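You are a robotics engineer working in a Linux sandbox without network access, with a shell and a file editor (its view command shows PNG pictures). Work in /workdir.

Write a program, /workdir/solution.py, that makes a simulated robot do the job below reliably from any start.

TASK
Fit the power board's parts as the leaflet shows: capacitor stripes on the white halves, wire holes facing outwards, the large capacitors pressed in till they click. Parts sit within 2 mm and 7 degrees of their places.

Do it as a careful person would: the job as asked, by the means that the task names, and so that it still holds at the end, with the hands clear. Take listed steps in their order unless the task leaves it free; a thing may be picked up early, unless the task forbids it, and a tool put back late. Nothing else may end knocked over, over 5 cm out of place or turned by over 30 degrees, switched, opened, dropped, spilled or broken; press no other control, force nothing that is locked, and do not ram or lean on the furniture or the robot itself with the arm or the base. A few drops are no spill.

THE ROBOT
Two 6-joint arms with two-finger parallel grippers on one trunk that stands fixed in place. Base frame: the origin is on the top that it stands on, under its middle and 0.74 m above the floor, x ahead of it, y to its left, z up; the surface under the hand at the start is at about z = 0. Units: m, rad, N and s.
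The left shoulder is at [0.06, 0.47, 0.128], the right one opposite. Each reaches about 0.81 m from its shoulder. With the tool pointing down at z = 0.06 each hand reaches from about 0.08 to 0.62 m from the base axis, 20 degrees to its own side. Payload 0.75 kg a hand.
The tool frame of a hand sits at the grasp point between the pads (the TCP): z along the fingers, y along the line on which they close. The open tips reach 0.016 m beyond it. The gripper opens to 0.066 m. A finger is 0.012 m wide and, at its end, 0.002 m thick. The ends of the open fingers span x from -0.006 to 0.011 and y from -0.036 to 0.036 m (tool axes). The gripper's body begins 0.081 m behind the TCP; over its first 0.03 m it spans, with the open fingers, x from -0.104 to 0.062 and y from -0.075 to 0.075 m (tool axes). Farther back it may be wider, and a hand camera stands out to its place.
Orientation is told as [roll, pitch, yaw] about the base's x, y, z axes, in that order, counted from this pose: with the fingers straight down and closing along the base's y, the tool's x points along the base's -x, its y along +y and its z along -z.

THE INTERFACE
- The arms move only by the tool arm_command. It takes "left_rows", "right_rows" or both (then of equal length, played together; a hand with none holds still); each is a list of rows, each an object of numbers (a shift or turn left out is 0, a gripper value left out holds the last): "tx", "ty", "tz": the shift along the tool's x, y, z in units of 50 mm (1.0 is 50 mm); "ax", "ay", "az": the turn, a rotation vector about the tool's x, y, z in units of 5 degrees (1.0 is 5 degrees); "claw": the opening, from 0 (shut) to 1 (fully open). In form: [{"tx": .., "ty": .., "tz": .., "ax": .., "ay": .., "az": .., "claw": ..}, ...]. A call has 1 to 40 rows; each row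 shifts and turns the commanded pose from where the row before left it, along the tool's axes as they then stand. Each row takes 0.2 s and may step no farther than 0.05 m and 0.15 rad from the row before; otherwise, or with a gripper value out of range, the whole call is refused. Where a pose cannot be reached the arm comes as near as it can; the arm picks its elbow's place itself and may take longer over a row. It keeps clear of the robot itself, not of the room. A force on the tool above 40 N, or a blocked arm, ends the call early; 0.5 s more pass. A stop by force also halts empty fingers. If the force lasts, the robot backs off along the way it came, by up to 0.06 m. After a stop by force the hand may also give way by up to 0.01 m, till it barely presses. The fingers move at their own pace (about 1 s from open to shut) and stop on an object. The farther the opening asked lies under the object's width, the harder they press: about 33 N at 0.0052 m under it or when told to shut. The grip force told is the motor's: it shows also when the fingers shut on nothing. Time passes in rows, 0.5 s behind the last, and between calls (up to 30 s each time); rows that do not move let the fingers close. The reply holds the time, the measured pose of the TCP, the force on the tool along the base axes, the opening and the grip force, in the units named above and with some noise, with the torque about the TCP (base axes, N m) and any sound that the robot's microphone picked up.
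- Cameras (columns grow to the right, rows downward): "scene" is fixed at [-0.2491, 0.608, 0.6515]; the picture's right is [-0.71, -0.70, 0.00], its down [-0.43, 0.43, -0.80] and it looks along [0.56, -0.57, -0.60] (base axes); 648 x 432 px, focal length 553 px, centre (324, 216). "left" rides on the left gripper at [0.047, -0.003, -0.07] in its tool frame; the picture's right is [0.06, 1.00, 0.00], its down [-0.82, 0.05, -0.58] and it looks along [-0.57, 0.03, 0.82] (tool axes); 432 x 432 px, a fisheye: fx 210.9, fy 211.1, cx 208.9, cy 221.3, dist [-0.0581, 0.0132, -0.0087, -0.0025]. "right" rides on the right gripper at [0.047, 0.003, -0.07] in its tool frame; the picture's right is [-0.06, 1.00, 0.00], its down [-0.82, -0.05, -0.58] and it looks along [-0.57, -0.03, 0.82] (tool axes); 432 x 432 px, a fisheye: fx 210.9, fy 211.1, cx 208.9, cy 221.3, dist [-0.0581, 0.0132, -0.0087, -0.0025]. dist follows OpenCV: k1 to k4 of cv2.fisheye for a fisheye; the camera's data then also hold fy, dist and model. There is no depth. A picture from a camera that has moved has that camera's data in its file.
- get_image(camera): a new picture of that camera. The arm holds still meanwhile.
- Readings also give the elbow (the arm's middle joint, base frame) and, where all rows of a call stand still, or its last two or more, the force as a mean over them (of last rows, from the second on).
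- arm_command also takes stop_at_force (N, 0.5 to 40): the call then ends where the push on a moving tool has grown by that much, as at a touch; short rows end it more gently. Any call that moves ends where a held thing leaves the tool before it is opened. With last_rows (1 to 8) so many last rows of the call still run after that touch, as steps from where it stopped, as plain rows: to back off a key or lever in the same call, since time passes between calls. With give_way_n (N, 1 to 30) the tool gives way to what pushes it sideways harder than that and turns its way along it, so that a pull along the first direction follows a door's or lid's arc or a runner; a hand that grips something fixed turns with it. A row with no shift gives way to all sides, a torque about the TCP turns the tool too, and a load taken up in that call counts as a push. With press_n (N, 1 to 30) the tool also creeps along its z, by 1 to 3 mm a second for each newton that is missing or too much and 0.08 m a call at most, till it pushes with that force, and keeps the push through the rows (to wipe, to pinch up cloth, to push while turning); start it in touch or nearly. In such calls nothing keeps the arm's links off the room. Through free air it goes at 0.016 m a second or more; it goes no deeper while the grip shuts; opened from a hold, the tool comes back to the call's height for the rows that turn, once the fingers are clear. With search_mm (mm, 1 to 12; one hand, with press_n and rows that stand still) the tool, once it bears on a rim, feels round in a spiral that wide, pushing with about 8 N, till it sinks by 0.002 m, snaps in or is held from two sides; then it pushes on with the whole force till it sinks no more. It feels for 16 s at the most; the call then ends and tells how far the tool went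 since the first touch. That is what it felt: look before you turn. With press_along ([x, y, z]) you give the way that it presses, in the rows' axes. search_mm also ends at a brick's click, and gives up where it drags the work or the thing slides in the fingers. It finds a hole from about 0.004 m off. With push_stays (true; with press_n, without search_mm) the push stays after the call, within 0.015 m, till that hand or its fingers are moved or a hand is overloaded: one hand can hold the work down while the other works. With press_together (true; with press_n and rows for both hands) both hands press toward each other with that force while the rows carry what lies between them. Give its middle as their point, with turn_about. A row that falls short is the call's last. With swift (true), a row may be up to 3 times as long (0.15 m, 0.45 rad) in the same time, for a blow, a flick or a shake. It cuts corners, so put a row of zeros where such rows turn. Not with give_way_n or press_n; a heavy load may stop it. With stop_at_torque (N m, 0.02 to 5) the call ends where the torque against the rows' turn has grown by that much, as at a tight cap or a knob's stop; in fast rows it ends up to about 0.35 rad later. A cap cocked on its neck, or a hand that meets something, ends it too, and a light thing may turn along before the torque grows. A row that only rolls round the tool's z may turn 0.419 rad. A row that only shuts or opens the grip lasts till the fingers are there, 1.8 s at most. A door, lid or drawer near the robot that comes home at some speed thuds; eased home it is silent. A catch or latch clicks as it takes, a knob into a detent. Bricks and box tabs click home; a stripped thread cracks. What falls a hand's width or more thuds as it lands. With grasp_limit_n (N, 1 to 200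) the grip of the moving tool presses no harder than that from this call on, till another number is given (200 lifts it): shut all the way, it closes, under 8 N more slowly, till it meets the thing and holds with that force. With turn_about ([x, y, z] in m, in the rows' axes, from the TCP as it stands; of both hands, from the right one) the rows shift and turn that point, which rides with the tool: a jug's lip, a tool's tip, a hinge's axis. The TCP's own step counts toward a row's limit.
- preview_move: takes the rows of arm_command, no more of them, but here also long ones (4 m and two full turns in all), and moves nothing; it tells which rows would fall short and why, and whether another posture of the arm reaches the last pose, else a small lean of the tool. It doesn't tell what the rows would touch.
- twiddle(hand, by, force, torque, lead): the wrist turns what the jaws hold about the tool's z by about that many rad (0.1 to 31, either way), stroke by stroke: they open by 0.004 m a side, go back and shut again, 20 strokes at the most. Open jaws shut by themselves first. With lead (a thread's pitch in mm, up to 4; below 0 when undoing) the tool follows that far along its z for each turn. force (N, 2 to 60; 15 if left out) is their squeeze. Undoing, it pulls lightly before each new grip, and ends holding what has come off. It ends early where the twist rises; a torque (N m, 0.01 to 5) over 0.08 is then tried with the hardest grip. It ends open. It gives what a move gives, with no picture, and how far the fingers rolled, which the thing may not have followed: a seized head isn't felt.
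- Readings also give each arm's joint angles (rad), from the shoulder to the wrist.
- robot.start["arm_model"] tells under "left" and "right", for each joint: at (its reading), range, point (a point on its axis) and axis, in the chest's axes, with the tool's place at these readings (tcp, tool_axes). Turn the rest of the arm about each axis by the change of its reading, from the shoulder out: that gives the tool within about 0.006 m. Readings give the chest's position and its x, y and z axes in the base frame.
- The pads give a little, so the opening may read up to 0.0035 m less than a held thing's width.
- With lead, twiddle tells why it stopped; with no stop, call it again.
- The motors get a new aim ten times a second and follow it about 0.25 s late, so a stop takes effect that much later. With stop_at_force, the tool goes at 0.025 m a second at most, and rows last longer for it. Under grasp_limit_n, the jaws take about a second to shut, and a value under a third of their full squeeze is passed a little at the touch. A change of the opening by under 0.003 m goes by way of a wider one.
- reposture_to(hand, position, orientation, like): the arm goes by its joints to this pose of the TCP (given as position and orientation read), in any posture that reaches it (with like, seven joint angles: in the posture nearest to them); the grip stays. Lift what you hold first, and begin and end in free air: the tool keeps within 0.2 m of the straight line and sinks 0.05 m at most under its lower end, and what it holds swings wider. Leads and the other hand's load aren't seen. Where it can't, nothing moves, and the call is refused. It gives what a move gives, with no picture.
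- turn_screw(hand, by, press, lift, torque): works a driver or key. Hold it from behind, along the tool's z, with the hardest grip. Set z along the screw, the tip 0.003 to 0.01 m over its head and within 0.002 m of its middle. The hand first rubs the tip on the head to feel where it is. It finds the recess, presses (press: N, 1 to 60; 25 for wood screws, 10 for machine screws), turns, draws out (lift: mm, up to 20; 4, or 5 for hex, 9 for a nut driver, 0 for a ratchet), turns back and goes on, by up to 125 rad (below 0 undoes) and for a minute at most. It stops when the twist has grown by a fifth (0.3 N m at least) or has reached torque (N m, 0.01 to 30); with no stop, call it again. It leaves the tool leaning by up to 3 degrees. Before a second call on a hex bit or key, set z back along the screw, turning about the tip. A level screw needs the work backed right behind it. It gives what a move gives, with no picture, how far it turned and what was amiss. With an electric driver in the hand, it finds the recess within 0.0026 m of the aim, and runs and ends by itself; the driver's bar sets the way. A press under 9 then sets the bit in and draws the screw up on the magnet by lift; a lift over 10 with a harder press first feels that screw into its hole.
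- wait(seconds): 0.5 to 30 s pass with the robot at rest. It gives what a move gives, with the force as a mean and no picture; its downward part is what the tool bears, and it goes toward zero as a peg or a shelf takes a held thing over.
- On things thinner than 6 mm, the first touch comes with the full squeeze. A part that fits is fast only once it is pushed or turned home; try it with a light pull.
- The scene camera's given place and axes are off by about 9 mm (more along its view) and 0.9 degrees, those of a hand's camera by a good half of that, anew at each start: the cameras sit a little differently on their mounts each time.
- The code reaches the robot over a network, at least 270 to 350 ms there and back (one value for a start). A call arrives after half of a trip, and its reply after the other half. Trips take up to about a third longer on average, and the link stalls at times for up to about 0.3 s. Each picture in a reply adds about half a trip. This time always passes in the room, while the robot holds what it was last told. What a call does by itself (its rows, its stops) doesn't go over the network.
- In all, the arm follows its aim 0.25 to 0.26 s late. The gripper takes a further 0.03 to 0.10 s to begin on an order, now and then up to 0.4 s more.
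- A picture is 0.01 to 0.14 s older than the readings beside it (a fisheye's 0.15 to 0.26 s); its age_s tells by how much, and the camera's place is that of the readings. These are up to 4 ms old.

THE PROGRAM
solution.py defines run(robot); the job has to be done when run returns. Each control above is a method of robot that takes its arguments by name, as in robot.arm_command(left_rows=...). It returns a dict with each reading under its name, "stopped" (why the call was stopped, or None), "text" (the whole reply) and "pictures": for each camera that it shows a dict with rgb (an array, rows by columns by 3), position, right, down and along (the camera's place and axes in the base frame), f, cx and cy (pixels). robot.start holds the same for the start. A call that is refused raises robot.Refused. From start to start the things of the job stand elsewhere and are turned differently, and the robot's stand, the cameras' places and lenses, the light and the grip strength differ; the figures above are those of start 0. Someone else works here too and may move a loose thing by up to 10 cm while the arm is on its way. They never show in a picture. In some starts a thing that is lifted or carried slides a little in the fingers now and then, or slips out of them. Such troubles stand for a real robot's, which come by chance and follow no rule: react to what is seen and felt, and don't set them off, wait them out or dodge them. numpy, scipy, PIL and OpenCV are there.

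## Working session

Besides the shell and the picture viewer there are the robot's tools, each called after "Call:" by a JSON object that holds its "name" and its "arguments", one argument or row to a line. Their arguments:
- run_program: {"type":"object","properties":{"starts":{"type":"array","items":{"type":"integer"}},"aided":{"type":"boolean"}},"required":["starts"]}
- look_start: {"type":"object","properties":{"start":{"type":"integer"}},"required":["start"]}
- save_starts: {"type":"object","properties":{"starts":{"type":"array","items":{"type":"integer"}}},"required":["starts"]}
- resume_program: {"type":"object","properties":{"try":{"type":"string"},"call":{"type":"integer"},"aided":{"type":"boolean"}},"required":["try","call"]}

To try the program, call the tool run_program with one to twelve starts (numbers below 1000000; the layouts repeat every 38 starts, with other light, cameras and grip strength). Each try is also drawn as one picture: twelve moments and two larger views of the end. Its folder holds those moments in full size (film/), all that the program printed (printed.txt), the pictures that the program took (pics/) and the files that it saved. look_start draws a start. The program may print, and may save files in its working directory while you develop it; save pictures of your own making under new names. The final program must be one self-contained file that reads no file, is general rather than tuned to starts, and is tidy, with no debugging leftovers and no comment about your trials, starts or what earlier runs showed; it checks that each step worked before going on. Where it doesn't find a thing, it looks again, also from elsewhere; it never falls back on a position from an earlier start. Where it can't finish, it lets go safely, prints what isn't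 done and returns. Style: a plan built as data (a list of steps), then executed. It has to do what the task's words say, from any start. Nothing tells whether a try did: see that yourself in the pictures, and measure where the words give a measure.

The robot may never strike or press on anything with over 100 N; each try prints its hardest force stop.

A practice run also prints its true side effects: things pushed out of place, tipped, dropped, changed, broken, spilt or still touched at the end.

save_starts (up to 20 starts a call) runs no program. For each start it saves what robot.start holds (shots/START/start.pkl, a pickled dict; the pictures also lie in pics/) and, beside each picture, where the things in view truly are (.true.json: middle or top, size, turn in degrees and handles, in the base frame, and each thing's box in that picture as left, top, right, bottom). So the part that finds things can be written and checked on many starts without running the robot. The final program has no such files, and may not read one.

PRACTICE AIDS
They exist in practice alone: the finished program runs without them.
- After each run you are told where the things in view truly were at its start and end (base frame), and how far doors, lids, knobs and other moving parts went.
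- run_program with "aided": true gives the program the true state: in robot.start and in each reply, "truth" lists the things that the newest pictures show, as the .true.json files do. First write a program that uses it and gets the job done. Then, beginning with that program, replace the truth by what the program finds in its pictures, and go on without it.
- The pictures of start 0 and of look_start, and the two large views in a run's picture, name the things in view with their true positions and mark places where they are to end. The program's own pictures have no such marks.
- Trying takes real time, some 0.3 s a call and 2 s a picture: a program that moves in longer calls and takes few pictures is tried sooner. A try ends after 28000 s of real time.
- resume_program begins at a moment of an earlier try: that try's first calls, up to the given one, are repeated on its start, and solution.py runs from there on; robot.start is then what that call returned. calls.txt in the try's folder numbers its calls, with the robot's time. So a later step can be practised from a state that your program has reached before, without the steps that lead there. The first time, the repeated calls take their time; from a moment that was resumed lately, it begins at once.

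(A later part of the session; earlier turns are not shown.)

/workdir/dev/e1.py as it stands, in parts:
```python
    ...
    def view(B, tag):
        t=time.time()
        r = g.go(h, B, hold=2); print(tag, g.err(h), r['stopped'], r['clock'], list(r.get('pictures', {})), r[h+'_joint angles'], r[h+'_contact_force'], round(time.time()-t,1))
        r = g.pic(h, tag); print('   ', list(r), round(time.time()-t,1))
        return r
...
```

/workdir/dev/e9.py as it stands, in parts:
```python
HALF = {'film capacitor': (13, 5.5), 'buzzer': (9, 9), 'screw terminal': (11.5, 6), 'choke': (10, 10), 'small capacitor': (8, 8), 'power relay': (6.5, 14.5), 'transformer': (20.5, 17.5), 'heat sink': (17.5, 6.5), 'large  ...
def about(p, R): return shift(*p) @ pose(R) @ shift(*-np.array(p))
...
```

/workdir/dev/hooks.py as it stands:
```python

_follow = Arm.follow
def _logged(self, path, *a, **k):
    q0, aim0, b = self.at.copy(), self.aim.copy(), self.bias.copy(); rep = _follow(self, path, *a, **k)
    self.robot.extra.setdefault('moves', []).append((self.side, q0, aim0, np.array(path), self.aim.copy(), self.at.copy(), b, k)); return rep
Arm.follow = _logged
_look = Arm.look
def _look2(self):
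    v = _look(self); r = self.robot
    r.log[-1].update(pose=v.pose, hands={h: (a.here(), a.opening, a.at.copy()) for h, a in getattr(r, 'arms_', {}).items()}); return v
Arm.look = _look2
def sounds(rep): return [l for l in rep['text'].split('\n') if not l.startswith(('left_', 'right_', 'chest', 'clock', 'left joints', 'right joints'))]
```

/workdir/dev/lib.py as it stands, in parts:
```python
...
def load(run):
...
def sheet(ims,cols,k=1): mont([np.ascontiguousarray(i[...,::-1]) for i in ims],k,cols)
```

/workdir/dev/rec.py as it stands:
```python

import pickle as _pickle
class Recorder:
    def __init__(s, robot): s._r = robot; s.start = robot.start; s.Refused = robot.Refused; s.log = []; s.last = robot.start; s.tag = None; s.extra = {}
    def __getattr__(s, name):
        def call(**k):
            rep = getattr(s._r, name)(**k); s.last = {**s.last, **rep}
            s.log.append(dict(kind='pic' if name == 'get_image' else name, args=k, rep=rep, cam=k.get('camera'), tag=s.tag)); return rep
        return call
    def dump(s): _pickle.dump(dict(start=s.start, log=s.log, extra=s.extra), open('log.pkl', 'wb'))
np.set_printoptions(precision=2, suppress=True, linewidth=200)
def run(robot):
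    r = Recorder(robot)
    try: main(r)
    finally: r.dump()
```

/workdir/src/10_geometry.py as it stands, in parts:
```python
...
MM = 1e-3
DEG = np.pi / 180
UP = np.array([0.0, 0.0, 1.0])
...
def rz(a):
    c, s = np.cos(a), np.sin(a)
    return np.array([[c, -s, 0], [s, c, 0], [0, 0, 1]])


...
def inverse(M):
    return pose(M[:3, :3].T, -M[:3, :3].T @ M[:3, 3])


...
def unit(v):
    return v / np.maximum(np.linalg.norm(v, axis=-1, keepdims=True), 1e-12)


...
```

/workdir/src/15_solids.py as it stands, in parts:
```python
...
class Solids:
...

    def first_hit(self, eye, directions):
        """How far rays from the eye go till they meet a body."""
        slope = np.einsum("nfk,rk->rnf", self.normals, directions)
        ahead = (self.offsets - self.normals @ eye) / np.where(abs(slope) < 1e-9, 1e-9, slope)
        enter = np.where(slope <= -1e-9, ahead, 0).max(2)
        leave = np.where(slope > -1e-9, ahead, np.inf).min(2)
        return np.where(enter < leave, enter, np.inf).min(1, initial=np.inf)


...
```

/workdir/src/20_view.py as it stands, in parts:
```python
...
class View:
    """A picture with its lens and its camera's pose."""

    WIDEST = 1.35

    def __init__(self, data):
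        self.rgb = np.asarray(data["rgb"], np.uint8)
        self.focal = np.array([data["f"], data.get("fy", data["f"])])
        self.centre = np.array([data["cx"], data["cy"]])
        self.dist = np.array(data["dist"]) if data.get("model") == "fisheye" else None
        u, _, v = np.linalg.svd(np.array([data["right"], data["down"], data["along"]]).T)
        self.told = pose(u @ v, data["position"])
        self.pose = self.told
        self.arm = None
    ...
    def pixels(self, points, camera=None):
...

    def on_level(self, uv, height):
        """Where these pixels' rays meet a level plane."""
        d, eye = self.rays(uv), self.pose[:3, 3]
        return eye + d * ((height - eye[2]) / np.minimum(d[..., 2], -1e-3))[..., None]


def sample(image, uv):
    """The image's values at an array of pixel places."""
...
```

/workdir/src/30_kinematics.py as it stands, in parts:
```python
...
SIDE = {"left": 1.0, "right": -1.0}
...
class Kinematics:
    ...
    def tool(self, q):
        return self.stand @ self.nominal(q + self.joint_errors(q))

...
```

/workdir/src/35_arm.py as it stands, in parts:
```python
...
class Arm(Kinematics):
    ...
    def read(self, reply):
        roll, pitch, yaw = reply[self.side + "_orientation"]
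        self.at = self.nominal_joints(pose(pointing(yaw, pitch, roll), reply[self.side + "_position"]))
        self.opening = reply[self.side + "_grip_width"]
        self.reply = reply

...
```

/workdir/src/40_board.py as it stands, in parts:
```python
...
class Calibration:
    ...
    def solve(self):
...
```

```bash
cd /workdir/dev
cat > ../src/45_models.py <<'EOF'


# ---------------------------------------------------------------- what the parts look like

PIN_LENGTH = 5.5
AXES = np.eye(3)
ROUND = np.array([rz(a) for a in np.arange(24) * 15 * DEG])
CUBE = np.array([R for R in (AXES[list(order)] * signs for order in itertools.permutations(range(3))
                             for signs in itertools.product((1, -1), repeat=3)) if np.linalg.det(R) > 0])


def spread_over(low, high, spacing):
    """The middles of about equal pieces of a span."""
    count = max(1, round((high - low) / spacing))
    return low + (np.arange(count) + 0.5) * (high - low) / count


class Model:
    """A thing's edges and coloured surfaces, put together in mm from boxes, drums, marks and pins."""

    def __init__(self, spacing=3.0):
        self.spacing = spacing
        self.boxes, self.drums, self.lines, self.spots = [], [], [], []

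    def line(self, points, directions, lengths, normals, thin=False):
        """Adds edge points between faces with these two normals."""
        rows = np.zeros((len(points), 14))
        rows[:, :3], rows[:, 3:6], rows[:, 6:9], rows[:, 9:12] = points, directions, *normals
        rows[:, 12], rows[:, 13] = lengths, thin
        self.lines.append(rows)

    def edge(self, start, end, normals, thin=False):
        start, end = np.array(start, float), np.array(end, float)
        length = np.linalg.norm(end - start)
        shares = spread_over(0, length, self.spacing / (1 + thin)) / length
        self.line(start + shares[:, None] * (end - start), unit(end - start), length / len(shares), normals, thin)

    def circle(self, radius, z, facing, x=0.0, rim=False):
        angles = spread_over(0, 2 * np.pi, min(self.spacing / radius, 0.8))
        out = np.c_[np.cos(angles), np.sin(angles), 0 * angles]
        normals = facing * UP, out if rim else facing * UP
        self.line(out * radius + (x, 0, z), np.cross(UP, out), 2 * np.pi * radius / len(out), normals)

    def surface(self, points, normals, area, colour):
        self.spots += [[*p, *n, area / len(points), colour] for p, n in zip(*np.broadcast_arrays(points, normals))]

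    def paint(self, covered, colour):
        for spot in self.spots:
            if covered(np.array(spot[:3]), np.array(spot[3:6])):
                spot[7] = colour

    def box(self, x, y, z, colour):
        spans = np.array([x, y, z], float)
        self.boxes.append(spans)
        for a, b, c in ((0, 1, 2), (1, 2, 0), (2, 0, 1)):
            for i, j in itertools.product((0, 1), repeat=2):
                corner = AXES[a] * spans[a, i] + AXES[b] * spans[b, j]
                self.edge(*(corner + AXES[c] * end for end in spans[c]), (AXES[a] * (2 * i - 1), AXES[b] * (2 * j - 1)))
            grid = [AXES[b] * u + AXES[c] * v for u in spread_over(*spans[b], self.spacing)
                    for v in spread_over(*spans[c], self.spacing)]
            for i in (0, 1):
                area = np.ptp(spans[b]) * np.ptp(spans[c])
                self.surface(np.array(grid) + AXES[a] * spans[a, i], AXES[a] * (2 * i - 1), area, colour)
        return self

    def drum(self, radius, z, colour):
        self.drums.append((radius, *z))
        out = ROUND[:, :, 0]
        for height in spread_over(*z, self.spacing):
            self.surface(out * radius + UP * height, out, 2 * np.pi * radius * np.ptp(z) / len(spread_over(*z, self.spacing)), colour)
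        for height, facing in zip(z, (-1, 1)):
            self.circle(radius, height, facing, rim=True)
            self.surface(UP[None] * height, UP * facing, np.pi * 1.5 ** 2, colour)
            for r in spread_over(1.5, radius, self.spacing):
                self.surface(out[::2] * r + UP * height, UP * facing, 2 * np.pi * r * self.spacing, colour)
        return self

    def patch(self, x, y, z, facing, colour):
        """A rectangular mark on a face: one of the three spans is a single number."""
        spans = np.array([np.broadcast_to(span, 2) for span in (x, y, z)], float)
        a = np.argmin(np.ptp(spans, axis=1))
        b, c, normal = (a + 1) % 3, (a + 2) % 3, AXES[a] * facing
        corners = [AXES[a] * spans[a, 0] + AXES[b] * spans[b, i] + AXES[c] * spans[c, j]
                   for i, j in ((0, 0), (1, 0), (1, 1), (0, 1))]
        for start, end in zip(corners, corners[1:] + corners[:1]):
            self.edge(start, end, (normal, normal))
        self.paint(lambda p, n: n @ normal > 0.9 and np.all((p > spans[:, 0] - 0.6) & (p < spans[:, 1] + 0.6)), None)
        grid = [AXES[a] * spans[a, 0] + AXES[b] * u + AXES[c] * v
                for u in spread_over(*spans[b], self.spacing) for v in spread_over(*spans[c], self.spacing)]
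        self.surface(np.array(grid), normal, np.ptp(spans[b]) * np.ptp(spans[c]), colour)
        return self

    def dot(self, radius, z, colour, x=0.0):
        """A round mark on a top face."""
        self.circle(radius, z, 1, x)
        self.paint(lambda p, n: n[2] > 0.9 and np.linalg.norm(p - (x, 0, z)) < radius + 0.4, colour)
        return self

    def stripe(self, radius, z, degrees, colour):
        """A stripe up a drum's +x side and over its shoulder."""
        for out in (rz(sign * degrees * DEG)[:, 0] for sign in (-1, 1)):
            self.edge(*(out * radius + UP * height for height in z), (out, out))
        self.paint(lambda p, n: p[2] > z[0] and p[0] > np.cos(degrees * DEG) * np.hypot(p[0], p[1]), colour)
        return self

    def pins(self, places):
        for x, y in places:
            self.edge((x, y, -0.5), (x, y, 0.7 - PIN_LENGTH), (0 * UP, 0 * UP), thin=True)
        return self

    @cached_property
    def edges(self):
        """Points, directions, the two faces' normals, lengths and thinness, without buried points."""
        rows = np.vstack(self.lines)
        buried = self.covered(rows[None, :, :3] + 0.6 * (rows[:, 6:9] + rows[:, 9:12]), 0 * UP[None, None])[0]
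        rows = rows[~buried].astype(np.float32)
        return rows[:, :3], rows[:, 3:6], rows[:, 6:9], rows[:, 9:12], rows[:, 12], rows[:, 13] > 0

    @cached_property
    def faces(self):
        """For each colour: points, normals and areas."""
        colours = {spot[7] for spot in self.spots} - {None}
        rows = {colour: np.array([spot[:7] for spot in self.spots if spot[7] == colour], np.float32) for colour in colours}
        return {colour: (r[:, :3], r[:, 3:6], r[:, 6]) for colour, r in sorted(rows.items())}

    def covered(self, points, ways):
        """Whether the ways that start at these points pass through the thing."""
        ways = np.where(abs(ways) < 1e-6, np.float32(1e-6), ways)
        hit = False
        for spans in self.boxes:
            near, far = ((spans[:, i].astype(np.float32) + inset - points) / ways for i, inset in ((0, 0.3), (1, -0.3)))
            low, high = np.minimum(near, far), np.maximum(near, far)
            enter = np.maximum(np.maximum(low[..., 0], low[..., 1]), np.maximum(low[..., 2], 0))
            hit = hit | (enter < np.minimum(np.minimum(high[..., 0], high[..., 1]), high[..., 2]))
        (x, y, z), (u, v, w) = np.moveaxis(points, -1, 0), np.moveaxis(ways, -1, 0)
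        for radius, bottom, top in self.drums:
            speed = u * u + v * v
            nearest = -(x * u + y * v) / speed
            half = np.sqrt(np.maximum(nearest ** 2 - (x * x + y * y - (radius - 0.3) ** 2) / speed, 0))
            near, far = (bottom + 0.3 - z) / w, (top - 0.3 - z) / w
            enter = np.maximum(np.maximum(nearest - half, np.minimum(near, far)), 0)
            hit = hit | (enter < np.minimum(nearest + half, np.maximum(near, far)))
        return hit

    def outline(self, eyes):
        """The edges as seen from these eyes (mm): points, directions, lengths, thinness, in sight, on the contour."""
        points, directions, first, second, lengths, thin = self.edges
        first, second = (eyes @ n.T > (points * n).sum(1) + 3 for n in (first, second))
        points, directions = [np.broadcast_to(points, (len(eyes), *points.shape))], [directions]
        lengths, facing, contour = [lengths], [first | second | thin], [(first != second) | thin]
        for radius, bottom, top in self.drums:
            heights = spread_over(bottom, top, self.spacing)
            half = np.arccos(np.minimum(radius / np.maximum(np.hypot(eyes[:, 0], eyes[:, 1]), 1e-6), 1))
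            angles = np.repeat(np.arctan2(eyes[:, 1], eyes[:, 0])[:, None] + half[:, None] * [-1, 1], len(heights), 1)
            ring = np.broadcast_arrays(radius * np.cos(angles), radius * np.sin(angles), np.tile(heights, 2))
            points.append(np.stack(ring, -1).astype(np.float32))
            directions.append(np.tile(UP, (2 * len(heights), 1)))
            lengths.append(np.full(2 * len(heights), (top - bottom) / len(heights)))
            facing.append(np.broadcast_to(half[:, None] > 0, angles.shape))
            contour.append(facing[-1])
        points, lengths = np.concatenate(points, 1), np.concatenate(lengths)
        seen = np.concatenate(facing, 1) & ~self.covered(points, eyes[:, None] - points)
        thin = np.r_[thin, np.zeros(len(lengths) - len(thin), bool)]
        return points, np.concatenate(directions), lengths, thin, seen, np.concatenate(contour, 1)


def capacitor(radius, height, colour):
    model = Model().drum(radius, (0, height), colour).stripe(radius, (3, height), 30, "pale")
    return model.dot(0.73 * radius, height, "silver")


def terminal():
    model = Model(2.5).box((-11.4, 11.4), (-6, 6), (0, 17.5), "sky")
    for x in (-7.62, 0, 7.62):
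        model.dot(2.7, 17.5, None, x).patch((x - 2.5, x + 2.5), -6, (2, 9), -1, "socket")
    return model


def heat_sink():
    model = Model(4).box((-17, 17), (-1.2, 1.2), (0, 38.5), "black")
    for x in ((-17.5, -11), (11, 17.5)):
        model.box(x, (-6.4, 6.4), (0, 38.5), "black")
    return model


MODELS = {
    "film capacitor": Model().box((-13, 13), (-5.5, 5.5), (0, 19.5), "yellow"),
    "buzzer": Model(2.5).drum(9, (0, 14.5), "black").dot(1.5, 14.5, "silver"),
    "screw terminal": terminal(),
    "choke": Model().drum(10, (0, 3), "black").drum(9, (3, 19.5), "copper").drum(10, (19.5, 22.5), "black"),
    "small capacitor": capacitor(8, 25.5, "purple"),
    "power relay": Model().box((-6.35, 6.35), (-14.5, 14.5), (0, 25.5), "cream").patch((-5, 5), (9, 13), 25.5, 1, "black"),
    "transformer": (Model(4).box((-20.5, 20.5), (-17.5, 17.5), (0, 20), "blue").box((-14, 14), (-15, 15), (20, 28.5), "blue")
                    .patch((-11, 11), (-12, 12), 28.5, 1, "label").patch((-19, -15), (-14, 14), 20, 1, "yellow")),
    "heat sink": heat_sink(),
    "large capacitor": capacitor(12.5, 40.5, "black"),
}
EOF
cat > ../src/47_fit.py <<'EOF'


# ---------------------------------------------------------------- fitting models to pictures

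# Each colour beside the table's grey: mean and scatter of log brightness, log red/green and
# log blue/green, and how much it tells when it is found.
COLOURS = {
    "yellow": ((0.1, 0.15, -0.9), (0.5, 0.12, 0.4), 1.0),
    "sky": ((0.0, -0.5, 0.2), (0.45, 0.25, 0.14), 1.0),
    "blue": ((-0.45, -0.4, 0.45), (0.45, 0.25, 0.22), 1.0),
    "purple": ((-0.4, 0.45, 0.7), (0.5, 0.25, 0.35), 1.0),
    "copper": ((-0.4, 0.55, -0.6), (0.6, 0.25, 0.35), 1.0),
    "black": ((-1.1, 0, 0), (0.55, 0.18, 0.18), 0.6),
    "cream": ((0.25, 0.03, -0.07), (0.5, 0.07, 0.08), 0.2),
    "label": ((0.3, 0, 0), (0.5, 0.1, 0.1), 0.2),
    "pale": ((0.1, 0, 0), (0.45, 0.1, 0.1), 0.3),
    "silver": ((0.0, 0, 0), (0.6, 0.1, 0.1), 0.2),
    "socket": ((-0.2, 0, 0), (0.9, 0.15, 0.12), 0.5),
}
DIRECTIONS = 8


def tints(rgb, grey):
    """Log brightness, log red/green and log blue/green beside the table's grey."""
    red, green, blue = np.moveaxis(np.log((rgb + np.float32(10)) / (grey + 10).astype(np.float32)), -1, 0)
    return np.stack([(red + green + blue) / 3, red - green, blue - green], -1)


def likeness(tint, colour):
    """How well each pixel matches a colour, from 0 to 1."""
    mean, scatter, _ = COLOURS[colour]
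    return (1 / (1 + (((tint - mean) / scatter) ** 2).sum(-1) ** 3 / 20)).astype(np.float32)


def turns(vectors):
    """The rotation matrices of many rotation vectors."""
    angle = np.maximum(np.linalg.norm(vectors, axis=-1), 1e-9)[:, None, None]
    K = np.cross(AXES, vectors[:, None]) / angle
    return AXES + np.sin(angle) * K + (1 - np.cos(angle)) * K @ K


class Glimpse:
    """The piece of a picture around one place, redrawn without the lens' bend, with its edges and thin lines.

    All is told in one frame: that of the room, or that of a tool. The camera's place may be
    in doubt; sway then turns a shift of it, in the room's axes, into this frame.
    """

    def __init__(self, view, centre, radius, blockers, frame=np.eye(4), sway=0.0):
        camera = inverse(frame) @ view.pose
        self.eye, self.sway = camera[:3, 3], sway * frame[:3, :3].T
        distance = np.linalg.norm(centre - self.eye)
        along = (centre - self.eye) / distance
        right = unit(np.cross(camera[:3, 1], along))
        self.axes = np.stack([right, np.cross(along, right), along], 1)
        self.focal = 1.25 * view.focal[0]
        self.half = int(min(self.focal * radius / distance, 170))
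        grid = np.arange(-self.half, self.half + 1) / self.focal
        rays = unit(np.stack(np.broadcast_arrays(grid, grid[:, None], 1.0), -1)) @ self.axes.T
        uv = view.pixels(self.eye + rays, camera).astype(np.float32)
        self.rgb = cv2.remap(view.rgb.astype(np.float32), uv, None, cv2.INTER_CUBIC).clip(0, 255)
        self.tint, self.matches = tints(cv2.GaussianBlur(self.rgb, (0, 0), 0.8), view.grey), {}
        coarse = rays[::3, ::3]
        depth = blockers.in_cone(self.eye, along, 1.5 * self.half / self.focal).first_hit(self.eye, coarse.reshape(-1, 3))
        depth = np.minimum(depth.reshape(coarse.shape[:2]), 9) * view.shows(uv[::3, ::3])
        depth[[0, -1]] = depth[:, [0, -1]] = 0
        self.depth = cv2.erode(depth, np.ones((2, 2)), anchor=(0, 0)) / MM
        self._find_features(view.grey)

    def _find_features(self, grey):
        image = np.log(self.rgb + 0.2 * grey.mean().astype(np.float32))
        smooth = cv2.GaussianBlur(image, (0, 0), 0.9)
        gx, gy = (cv2.Scharr(smooth, -1, *d) / 32 for d in ((1, 0), (0, 1)))
        xx, xy, yy = ((a * b).mean(-1) for a, b in ((gx, gx), (gx, gy), (gy, gy)))
        edge = np.sqrt((xx + yy + np.hypot(xx - yy, 2 * xy)) / 2)
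        edges = self._crests(edge, np.arctan2(2 * xy, xx - yy) / 2, max(0.012, 2.2 * np.percentile(edge, 30)))
        smooth = cv2.GaussianBlur(image.mean(-1), (0, 0), 1.1)
        gx, gy = (cv2.Scharr(smooth, -1, *d) / 32 for d in ((1, 0), (0, 1)))
        xx, xy, yy = (cv2.Scharr(g, -1, *d) / 32 for g, d in ((gx, (1, 0)), (gx, (0, 1)), (gy, (0, 1))))
        bend = (abs(xx + yy) + np.hypot(xx - yy, 2 * xy)) / 2
        across = np.arctan2(2 * xy, xx - yy) / 2 + np.pi / 2 * (xx + yy < 0)
        lines = self._crests(bend, across, max(0.004, 2.2 * np.percentile(bend, 30)), np.hypot(gx, gy) < 1.1 * bend)
        self.features = np.vstack([[[1e4, 1e4, 1, 0, 0]], edges, lines]).astype(np.float32)
        self.nearest = np.stack(self._lookups(edges, 1) + self._lookups(lines, 1 + len(edges)))

    def _crests(self, strength, across, least, allowed=True):
        """Where a strength peaks across its line: x, y, the normal, and a weight from 0 to 1."""
        y, x = np.nonzero((strength > least) & allowed)
        normal = np.c_[np.cos(across[y, x]), np.sin(across[y, x])]
        places, peak = np.c_[x, y], strength[y, x]
        before, after = sample(strength, places - normal), sample(strength, places + normal)
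        places = places + normal * ((before - after) / np.minimum(before - 2 * peak + after, -1e-9) / 2)[:, None]
        return np.c_[places, normal, peak ** 2 / (peak ** 2 + (1.5 * least) ** 2)][(peak >= before) & (peak > after)]

    def _lookups(self, features, first):
        """For each direction and pixel, the number of the nearest feature that runs about that way."""
        size, maps = 2 * self.half + 1, []
        x, y = np.rint(features[:, :2]).clip(0, size - 1).astype(int).T
        for angle in np.arange(DIRECTIONS) * np.pi / DIRECTIONS:
            chosen = np.nonzero(abs(features[:, 2:4] @ [np.cos(angle), np.sin(angle)]) > np.cos(27 * DEG))[0]
            numbers = np.zeros((size, size), np.int32)
            numbers[y[chosen], x[chosen]] = chosen + first
            labels = cv2.distanceTransformWithLabels((numbers == 0).astype(np.uint8), cv2.DIST_L2, 3,
                                                     labelType=cv2.DIST_LABEL_PIXEL)[1]
            maps.append(np.r_[0, numbers[numbers > 0]].astype(np.int32)[labels])
        return maps

    def stance(self, fits):
        """For each fit: the turn from the model into this view, and the eye in the model's frame (mm)."""
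        way = self.eye + fits.offset @ self.sway.T - fits.centre
        eyes = np.einsum("hij,hi->hj", fits.R, way) / MM + fits.kind.middle / MM
        return (self.axes.T @ fits.R).astype(np.float32), eyes.astype(np.float32)

    def project(self, X):
        """The pixels of points in the view's axes (mm), and whether nothing blocks them."""
        uv = X[..., :2] * (self.focal / np.maximum(X[..., 2:], 1)) + self.half
        cells = uv.clip(0, 2 * self.half).astype(int) // 3
        return uv, self.depth[cells[..., 1], cells[..., 0]] > np.sqrt((X * X).sum(-1)) - 1.5

    def edge_misses(self, fits):
        """Pairs each edge point in sight with a feature. Gives its fit's number, its miss across the
        edge and its whole distance (pixels), the miss's slopes, the feature's weight, the length and the kind."""
        R, eyes = self.stance(fits)
        points, directions, lengths, thin, seen, contour = fits.kind.model.outline(eyes)
        X = (points - eyes[:, None]) @ R.transpose(0, 2, 1)
        uv, free = self.project(X)
        h, n = np.nonzero(seen & free)
        X, uv, T = X[h, n], uv[h, n], (directions.astype(np.float32) @ R.transpose(0, 2, 1))[h, n]
        slant, scale = X[:, :2] / X[:, 2:], self.focal / X[:, 2]
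        run = T[:, :2] - slant * T[:, 2:]
        short = np.hypot(run[:, 0], run[:, 1]) + 1e-6
        normal = np.c_[-run[:, 1], run[:, 0]] / short[:, None]
        sector = np.rint(np.arctan2(normal[:, 1], normal[:, 0]) * DIRECTIONS / np.pi).astype(int) % DIRECTIONS
        x, y = np.rint(uv).astype(int).T
        feature = self.features[self.nearest[sector + DIRECTIONS * thin[n], y, x]]
        way = feature[:, :2] - uv
        miss = (way * normal).sum(1)
        distance = np.maximum(abs(miss), np.hypot(way[:, 0], way[:, 1]) - 0.8)
        push = (np.c_[normal, -(normal * slant).sum(1)] * scale[:, None]) @ self.axes.T / MM
        lever = (X @ self.axes.T) * MM + (self.eye + fits.offset @ self.sway.T - fits.centre)[h]
        slopes = np.c_[np.cross(lever, push), push, -push @ self.sway]
        weight = feature[:, 4] * (normal * feature[:, 2:4]).sum(1) ** 8
        return h, miss, distance, slopes, weight, lengths[n] * short * scale, contour[h, n], thin[n]

    def colour_scores(self, fits):
        """For each fit, how well the surfaces' colours match, and the best that they could."""
        R, eyes = self.stance(fits)
        model, score, most = fits.kind.model, 0, 0
        for colour, (points, normals, areas) in model.faces.items():
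            if colour not in self.matches:
                self.matches[colour] = likeness(self.tint, colour)
            ways = eyes[:, None] - points
            X = -ways @ R.transpose(0, 2, 1)
            uv, free = self.project(X)
            area = areas * np.maximum((ways * normals).sum(-1), 0) * self.focal ** 2 / np.maximum(X[..., 2], 1) ** 3
            area *= free & ~model.covered(points, ways)
            telling = COLOURS[colour][2]
            score += (area * (sample(self.matches[colour], uv) * (1 + telling) - 1)).sum(1)
            most += area.sum(1) * telling
        return score, most


class Fits:
    """Many guesses at one part's pose, which are drawn towards the edges in some glimpses."""

    AREA_WORTH = 0.12
    PIN_WORTH = 2.0

    def __init__(self, kind, R, centre, doubt, sway=MM):
        """Doubt tells how far the turns about and the shifts along the frame's axes may be off."""
        self.kind, self.R = kind, np.array(R, float).reshape(-1, 3, 3)
        count = len(self.R)
        self.centre, self.offset = np.broadcast_to(centre, (count, 3)).copy(), np.zeros((count, 3))
        self.firmness = np.broadcast_to(np.concatenate([np.broadcast_to(doubt, (count, 6)), np.full((count, 3), sway)], 1) ** -2.0, (count, 9))
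        self.strayed, self.score, self.share = np.zeros((count, 9)), np.zeros(count), np.zeros(count)

    def keep(self, index):
        for name in ("R", "centre", "offset", "firmness", "strayed", "score", "share"):
            setattr(self, name, getattr(self, name)[index])
        return self

    def vary(self, changes):
        """Replaces each guess by copies of it that are turned in their own axes."""
        count = len(self.R)
        self.keep(np.repeat(np.arange(count), len(changes)))
        self.R = self.R @ np.tile(changes, (count, 1, 1))
        return self

    def pose(self, i=0):
        return pose(self.R[i], self.centre[i] - self.R[i] @ self.kind.middle)

    def draw(self, glimpses, reaches):
        """One step for each reach: the distance in pixels up to which a feature pulls."""
        count = len(self.R)
        for reach in reaches:
            A = self.firmness[:, :, None] * np.eye(9)
            b = -self.firmness * self.strayed
            for glimpse in glimpses:
                h, miss, distance, slopes, weight, length, contour, thin = glimpse.edge_misses(self)
                weight = weight * length * (0.5 + 0.5 * contour + thin) / (1 + (distance / reach) ** 2) ** 2
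                rows = np.zeros((count, np.bincount(h, minlength=1).max() + 1, 10))
                order = np.arange(len(h)) - np.searchsorted(h, h)
                rows[h, order] = np.c_[slopes, miss] * (np.sqrt(weight / 6) / max(reach / 2, 0.6))[:, None]
                product = rows.transpose(0, 2, 1) @ rows
                A, b = A + product[:, :9, :9], b + product[:, :9, 9]
            step = np.linalg.solve(A + np.diag(np.repeat([0.25, 0.006, 0.006], 3) ** -2.0), b[..., None])[..., 0]
            self.R, self.centre, self.offset = turns(step[:, :3]) @ self.R, self.centre + step[:, 3:6], self.offset + step[:, 6:]
            self.strayed, self.information = self.strayed + step, A
        return self

    def rank(self, glimpses, reach, count):
        """Scores the guesses and keeps that many of the best, leaving out those that are alike."""
        score, most = -(self.firmness * self.strayed ** 2).sum(1), 1e-6
        for glimpse in glimpses:
            h, _, distance, _, weight, length, contour, thin = glimpse.edge_misses(self)
            length = length * np.where(thin, self.PIN_WORTH, 1)
            found, expected = weight * np.exp(-(distance / reach) ** 2), np.where(contour, 0.35, 0.2)
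            colours, best = glimpse.colour_scores(self)
            score = score + np.bincount(h, length * (found - expected), len(score)) + self.AREA_WORTH * colours
            most = most + np.bincount(h, length * (1 - expected), len(score)) + self.AREA_WORTH * best
        self.score, self.share, kept = score, score / most, []
        for i in np.argsort(-score):
            alike = (np.einsum("hij,ij->h", self.R[kept], self.R[i]) > 2.98) & (abs(self.centre[kept] - self.centre[i]).max(1, initial=0) < 0.002)
            if not alike.any():
                kept.append(i)
            if len(kept) == count:
                break
        return self.keep(kept)
EOF
python - <<'EOF'
p='/workdir/src/15_solids.py'; s=open(p).read()
s=s.replace('''    def first_hit(self, eye, directions):''','''    def in_cone(self, eye, along, slope):
        """Those of the bodies that may show in a cone of sight."""
        low, high = self.bounds
        way, radius = (low + high) / 2 - eye, np.linalg.norm(high - low, axis=1) / 2
        ahead = way @ along
        return self[np.linalg.norm(way - ahead[:, None] * along, axis=1) < ahead * slope + radius * np.hypot(1, slope)]

    def first_hit(self, eye, directions):''').replace('''        slope = np.einsum("nfk,rk->rnf", self.normals, directions)
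        ahead = (self.offsets - self.normals @ eye) / np.where(abs(slope) < 1e-9, 1e-9, slope)
        enter = np.where(slope <= -1e-9, ahead, 0).max(2)
        leave = np.where(slope > -1e-9, ahead, np.inf).min(2)
        return np.where(enter < leave, enter, np.inf).min(1, initial=np.inf)
''','''        first = np.full(len(directions), np.inf)
        for normals, offsets in zip(self.normals, self.offsets):
            slope = normals @ directions.T
            ahead = (offsets - normals @ eye)[:, None] / np.where(abs(slope) < 1e-9, 1e-9, slope)
            enter, leave = np.where(slope <= -1e-9, ahead, 0).max(0), np.where(slope > -1e-9, ahead, np.inf).min(0)
            first = np.where(enter < leave, np.minimum(enter, first), first)
        return first
''')
open(p,'w').write(s)
p='/workdir/src/20_view.py'; s=open(p).read()
s=s.replace('''    def on_level(self''','''    def shows(self, uv):
        """Whether these pixels lie in the picture and inside the lens' circle."""
        inside = ((uv > 2) & (uv < np.array(self.rgb.shape[1::-1]) - 3)).all(-1)
        return inside if self.dist is None else inside & (np.linalg.norm(uv - self.centre, axis=-1) < self.CIRCLE)

    def on_level(self''').replace("    WIDEST = 1.35\n","    WIDEST = 1.35\n    CIRCLE = 205\n")
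open(p,'w').write(s)
EOF
cat > t.py <<'EOF'
from lib import *
L,K,V=load('016_start23')
S=[v for v in V if v.tag=='survey']
sheet([v.rgb for v in (S[0],S[2],S[8],S[11],S[14],S[16])],3)
for run in ('016_start23','016_start7'):
  L,K,V=load(run)
  for h in SIDE:
    out=[]
    for v in V:
        if v.name==h and v.tag!='cal':
            g=np.stack(np.meshgrid(np.arange(0.05,0.45,0.01),np.arange(-0.3,0.5,0.01),[0]),-1).reshape(-1,3); uv=v.pixels(g); ok=v.shows(uv)&(uv[:,1]<170); c=sample(v.rgb,uv[ok]).astype(float)
            c=c[np.ptp(c,axis=1)<0.18*c.mean(1)]
            if len(c)>50: out.append(np.median(c,0).astype(int).tolist())
    print(h,out[:12])
EOF
python t.py
```

```text
left [[130, 132, 127], [130, 131, 127], [152, 153, 147], [151, 151, 144], [138, 139, 133], [134, 134, 128], [125, 126, 120], [140, 142, 136], [142, 143, 137], [151, 153, 148], [157, 158, 150], [127, 128, 121]]
right [[174, 178, 177], [142, 147, 144], [175, 180, 177], [194, 199, 198], [164, 168, 167], [168, 171, 169], [167, 171, 170], [158, 161, 158], [162, 167, 166], [167, 172, 170], [157, 161, 161], [154, 158, 155]]
left [[162, 147, 156], [130, 139, 148], [205, 178, 188], [141, 150, 157], [135, 142, 149], [132, 138, 146], [124, 130, 138], [131, 141, 151], [122, 132, 141], [121, 131, 140], [114, 123, 131], [114, 124, 131]]
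right [[106, 114, 117], [99, 106, 108], [114, 120, 125], [116, 124, 129], [122, 130, 134], [123, 131, 134], [115, 123, 126], [94, 101, 104], [110, 118, 122], [109, 116, 120], [111, 117, 120], [104, 111, 115]]
```

View /workdir/tmp/m.png

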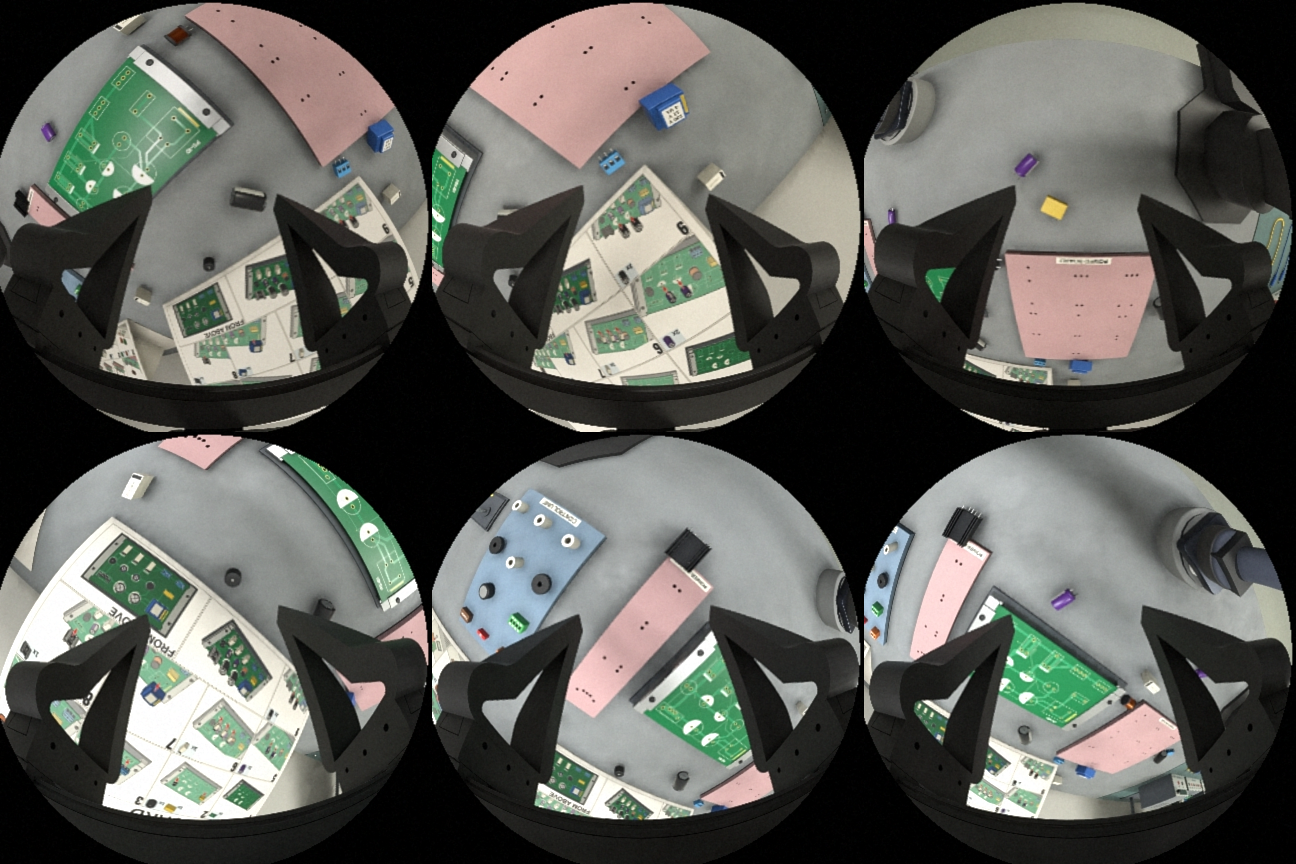

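```bash
cd /workdir; wc -l src/*.py dev/*.py
```

```text
    97 src/10_geometry.py
    90 src/15_solids.py
    65 src/20_view.py
   121 src/30_kinematics.py
   142 src/35_arm.py
    50 src/37_travel.py
   183 src/40_board.py
   197 src/45_models.py
   228 src/47_fit.py
    95 src/60_cell.py
    48 dev/base.py
    26 dev/cam.py
    32 dev/d1.py
    12 dev/dry.py
    21 dev/e1.py
    37 dev/e2.py
    45 dev/e3.py
    38 dev/e4.py
    86 dev/e5.py
    50 dev/e6.py
    49 dev/e7.py
    48 dev/e8.py
    54 dev/e9.py
    12 dev/hooks.py
    28 dev/kin.py
    41 dev/lib.py
    23 dev/pre.py
    15 dev/rec.py
    14 dev/t.py
    15 dev/t1.py
    13 dev/t2.py
    10 dev/t3.py
    46 dev/t4.py
    27 dev/t5.py
    42 dev/t6.py
    25 dev/t7.py
     7 dev/t8.py
    13 dev/t9.py
     7 dev/u1.py
     5 dev/u2.py
    19 dev/u3.py
    50 dev/xh.py
  2226 total
```

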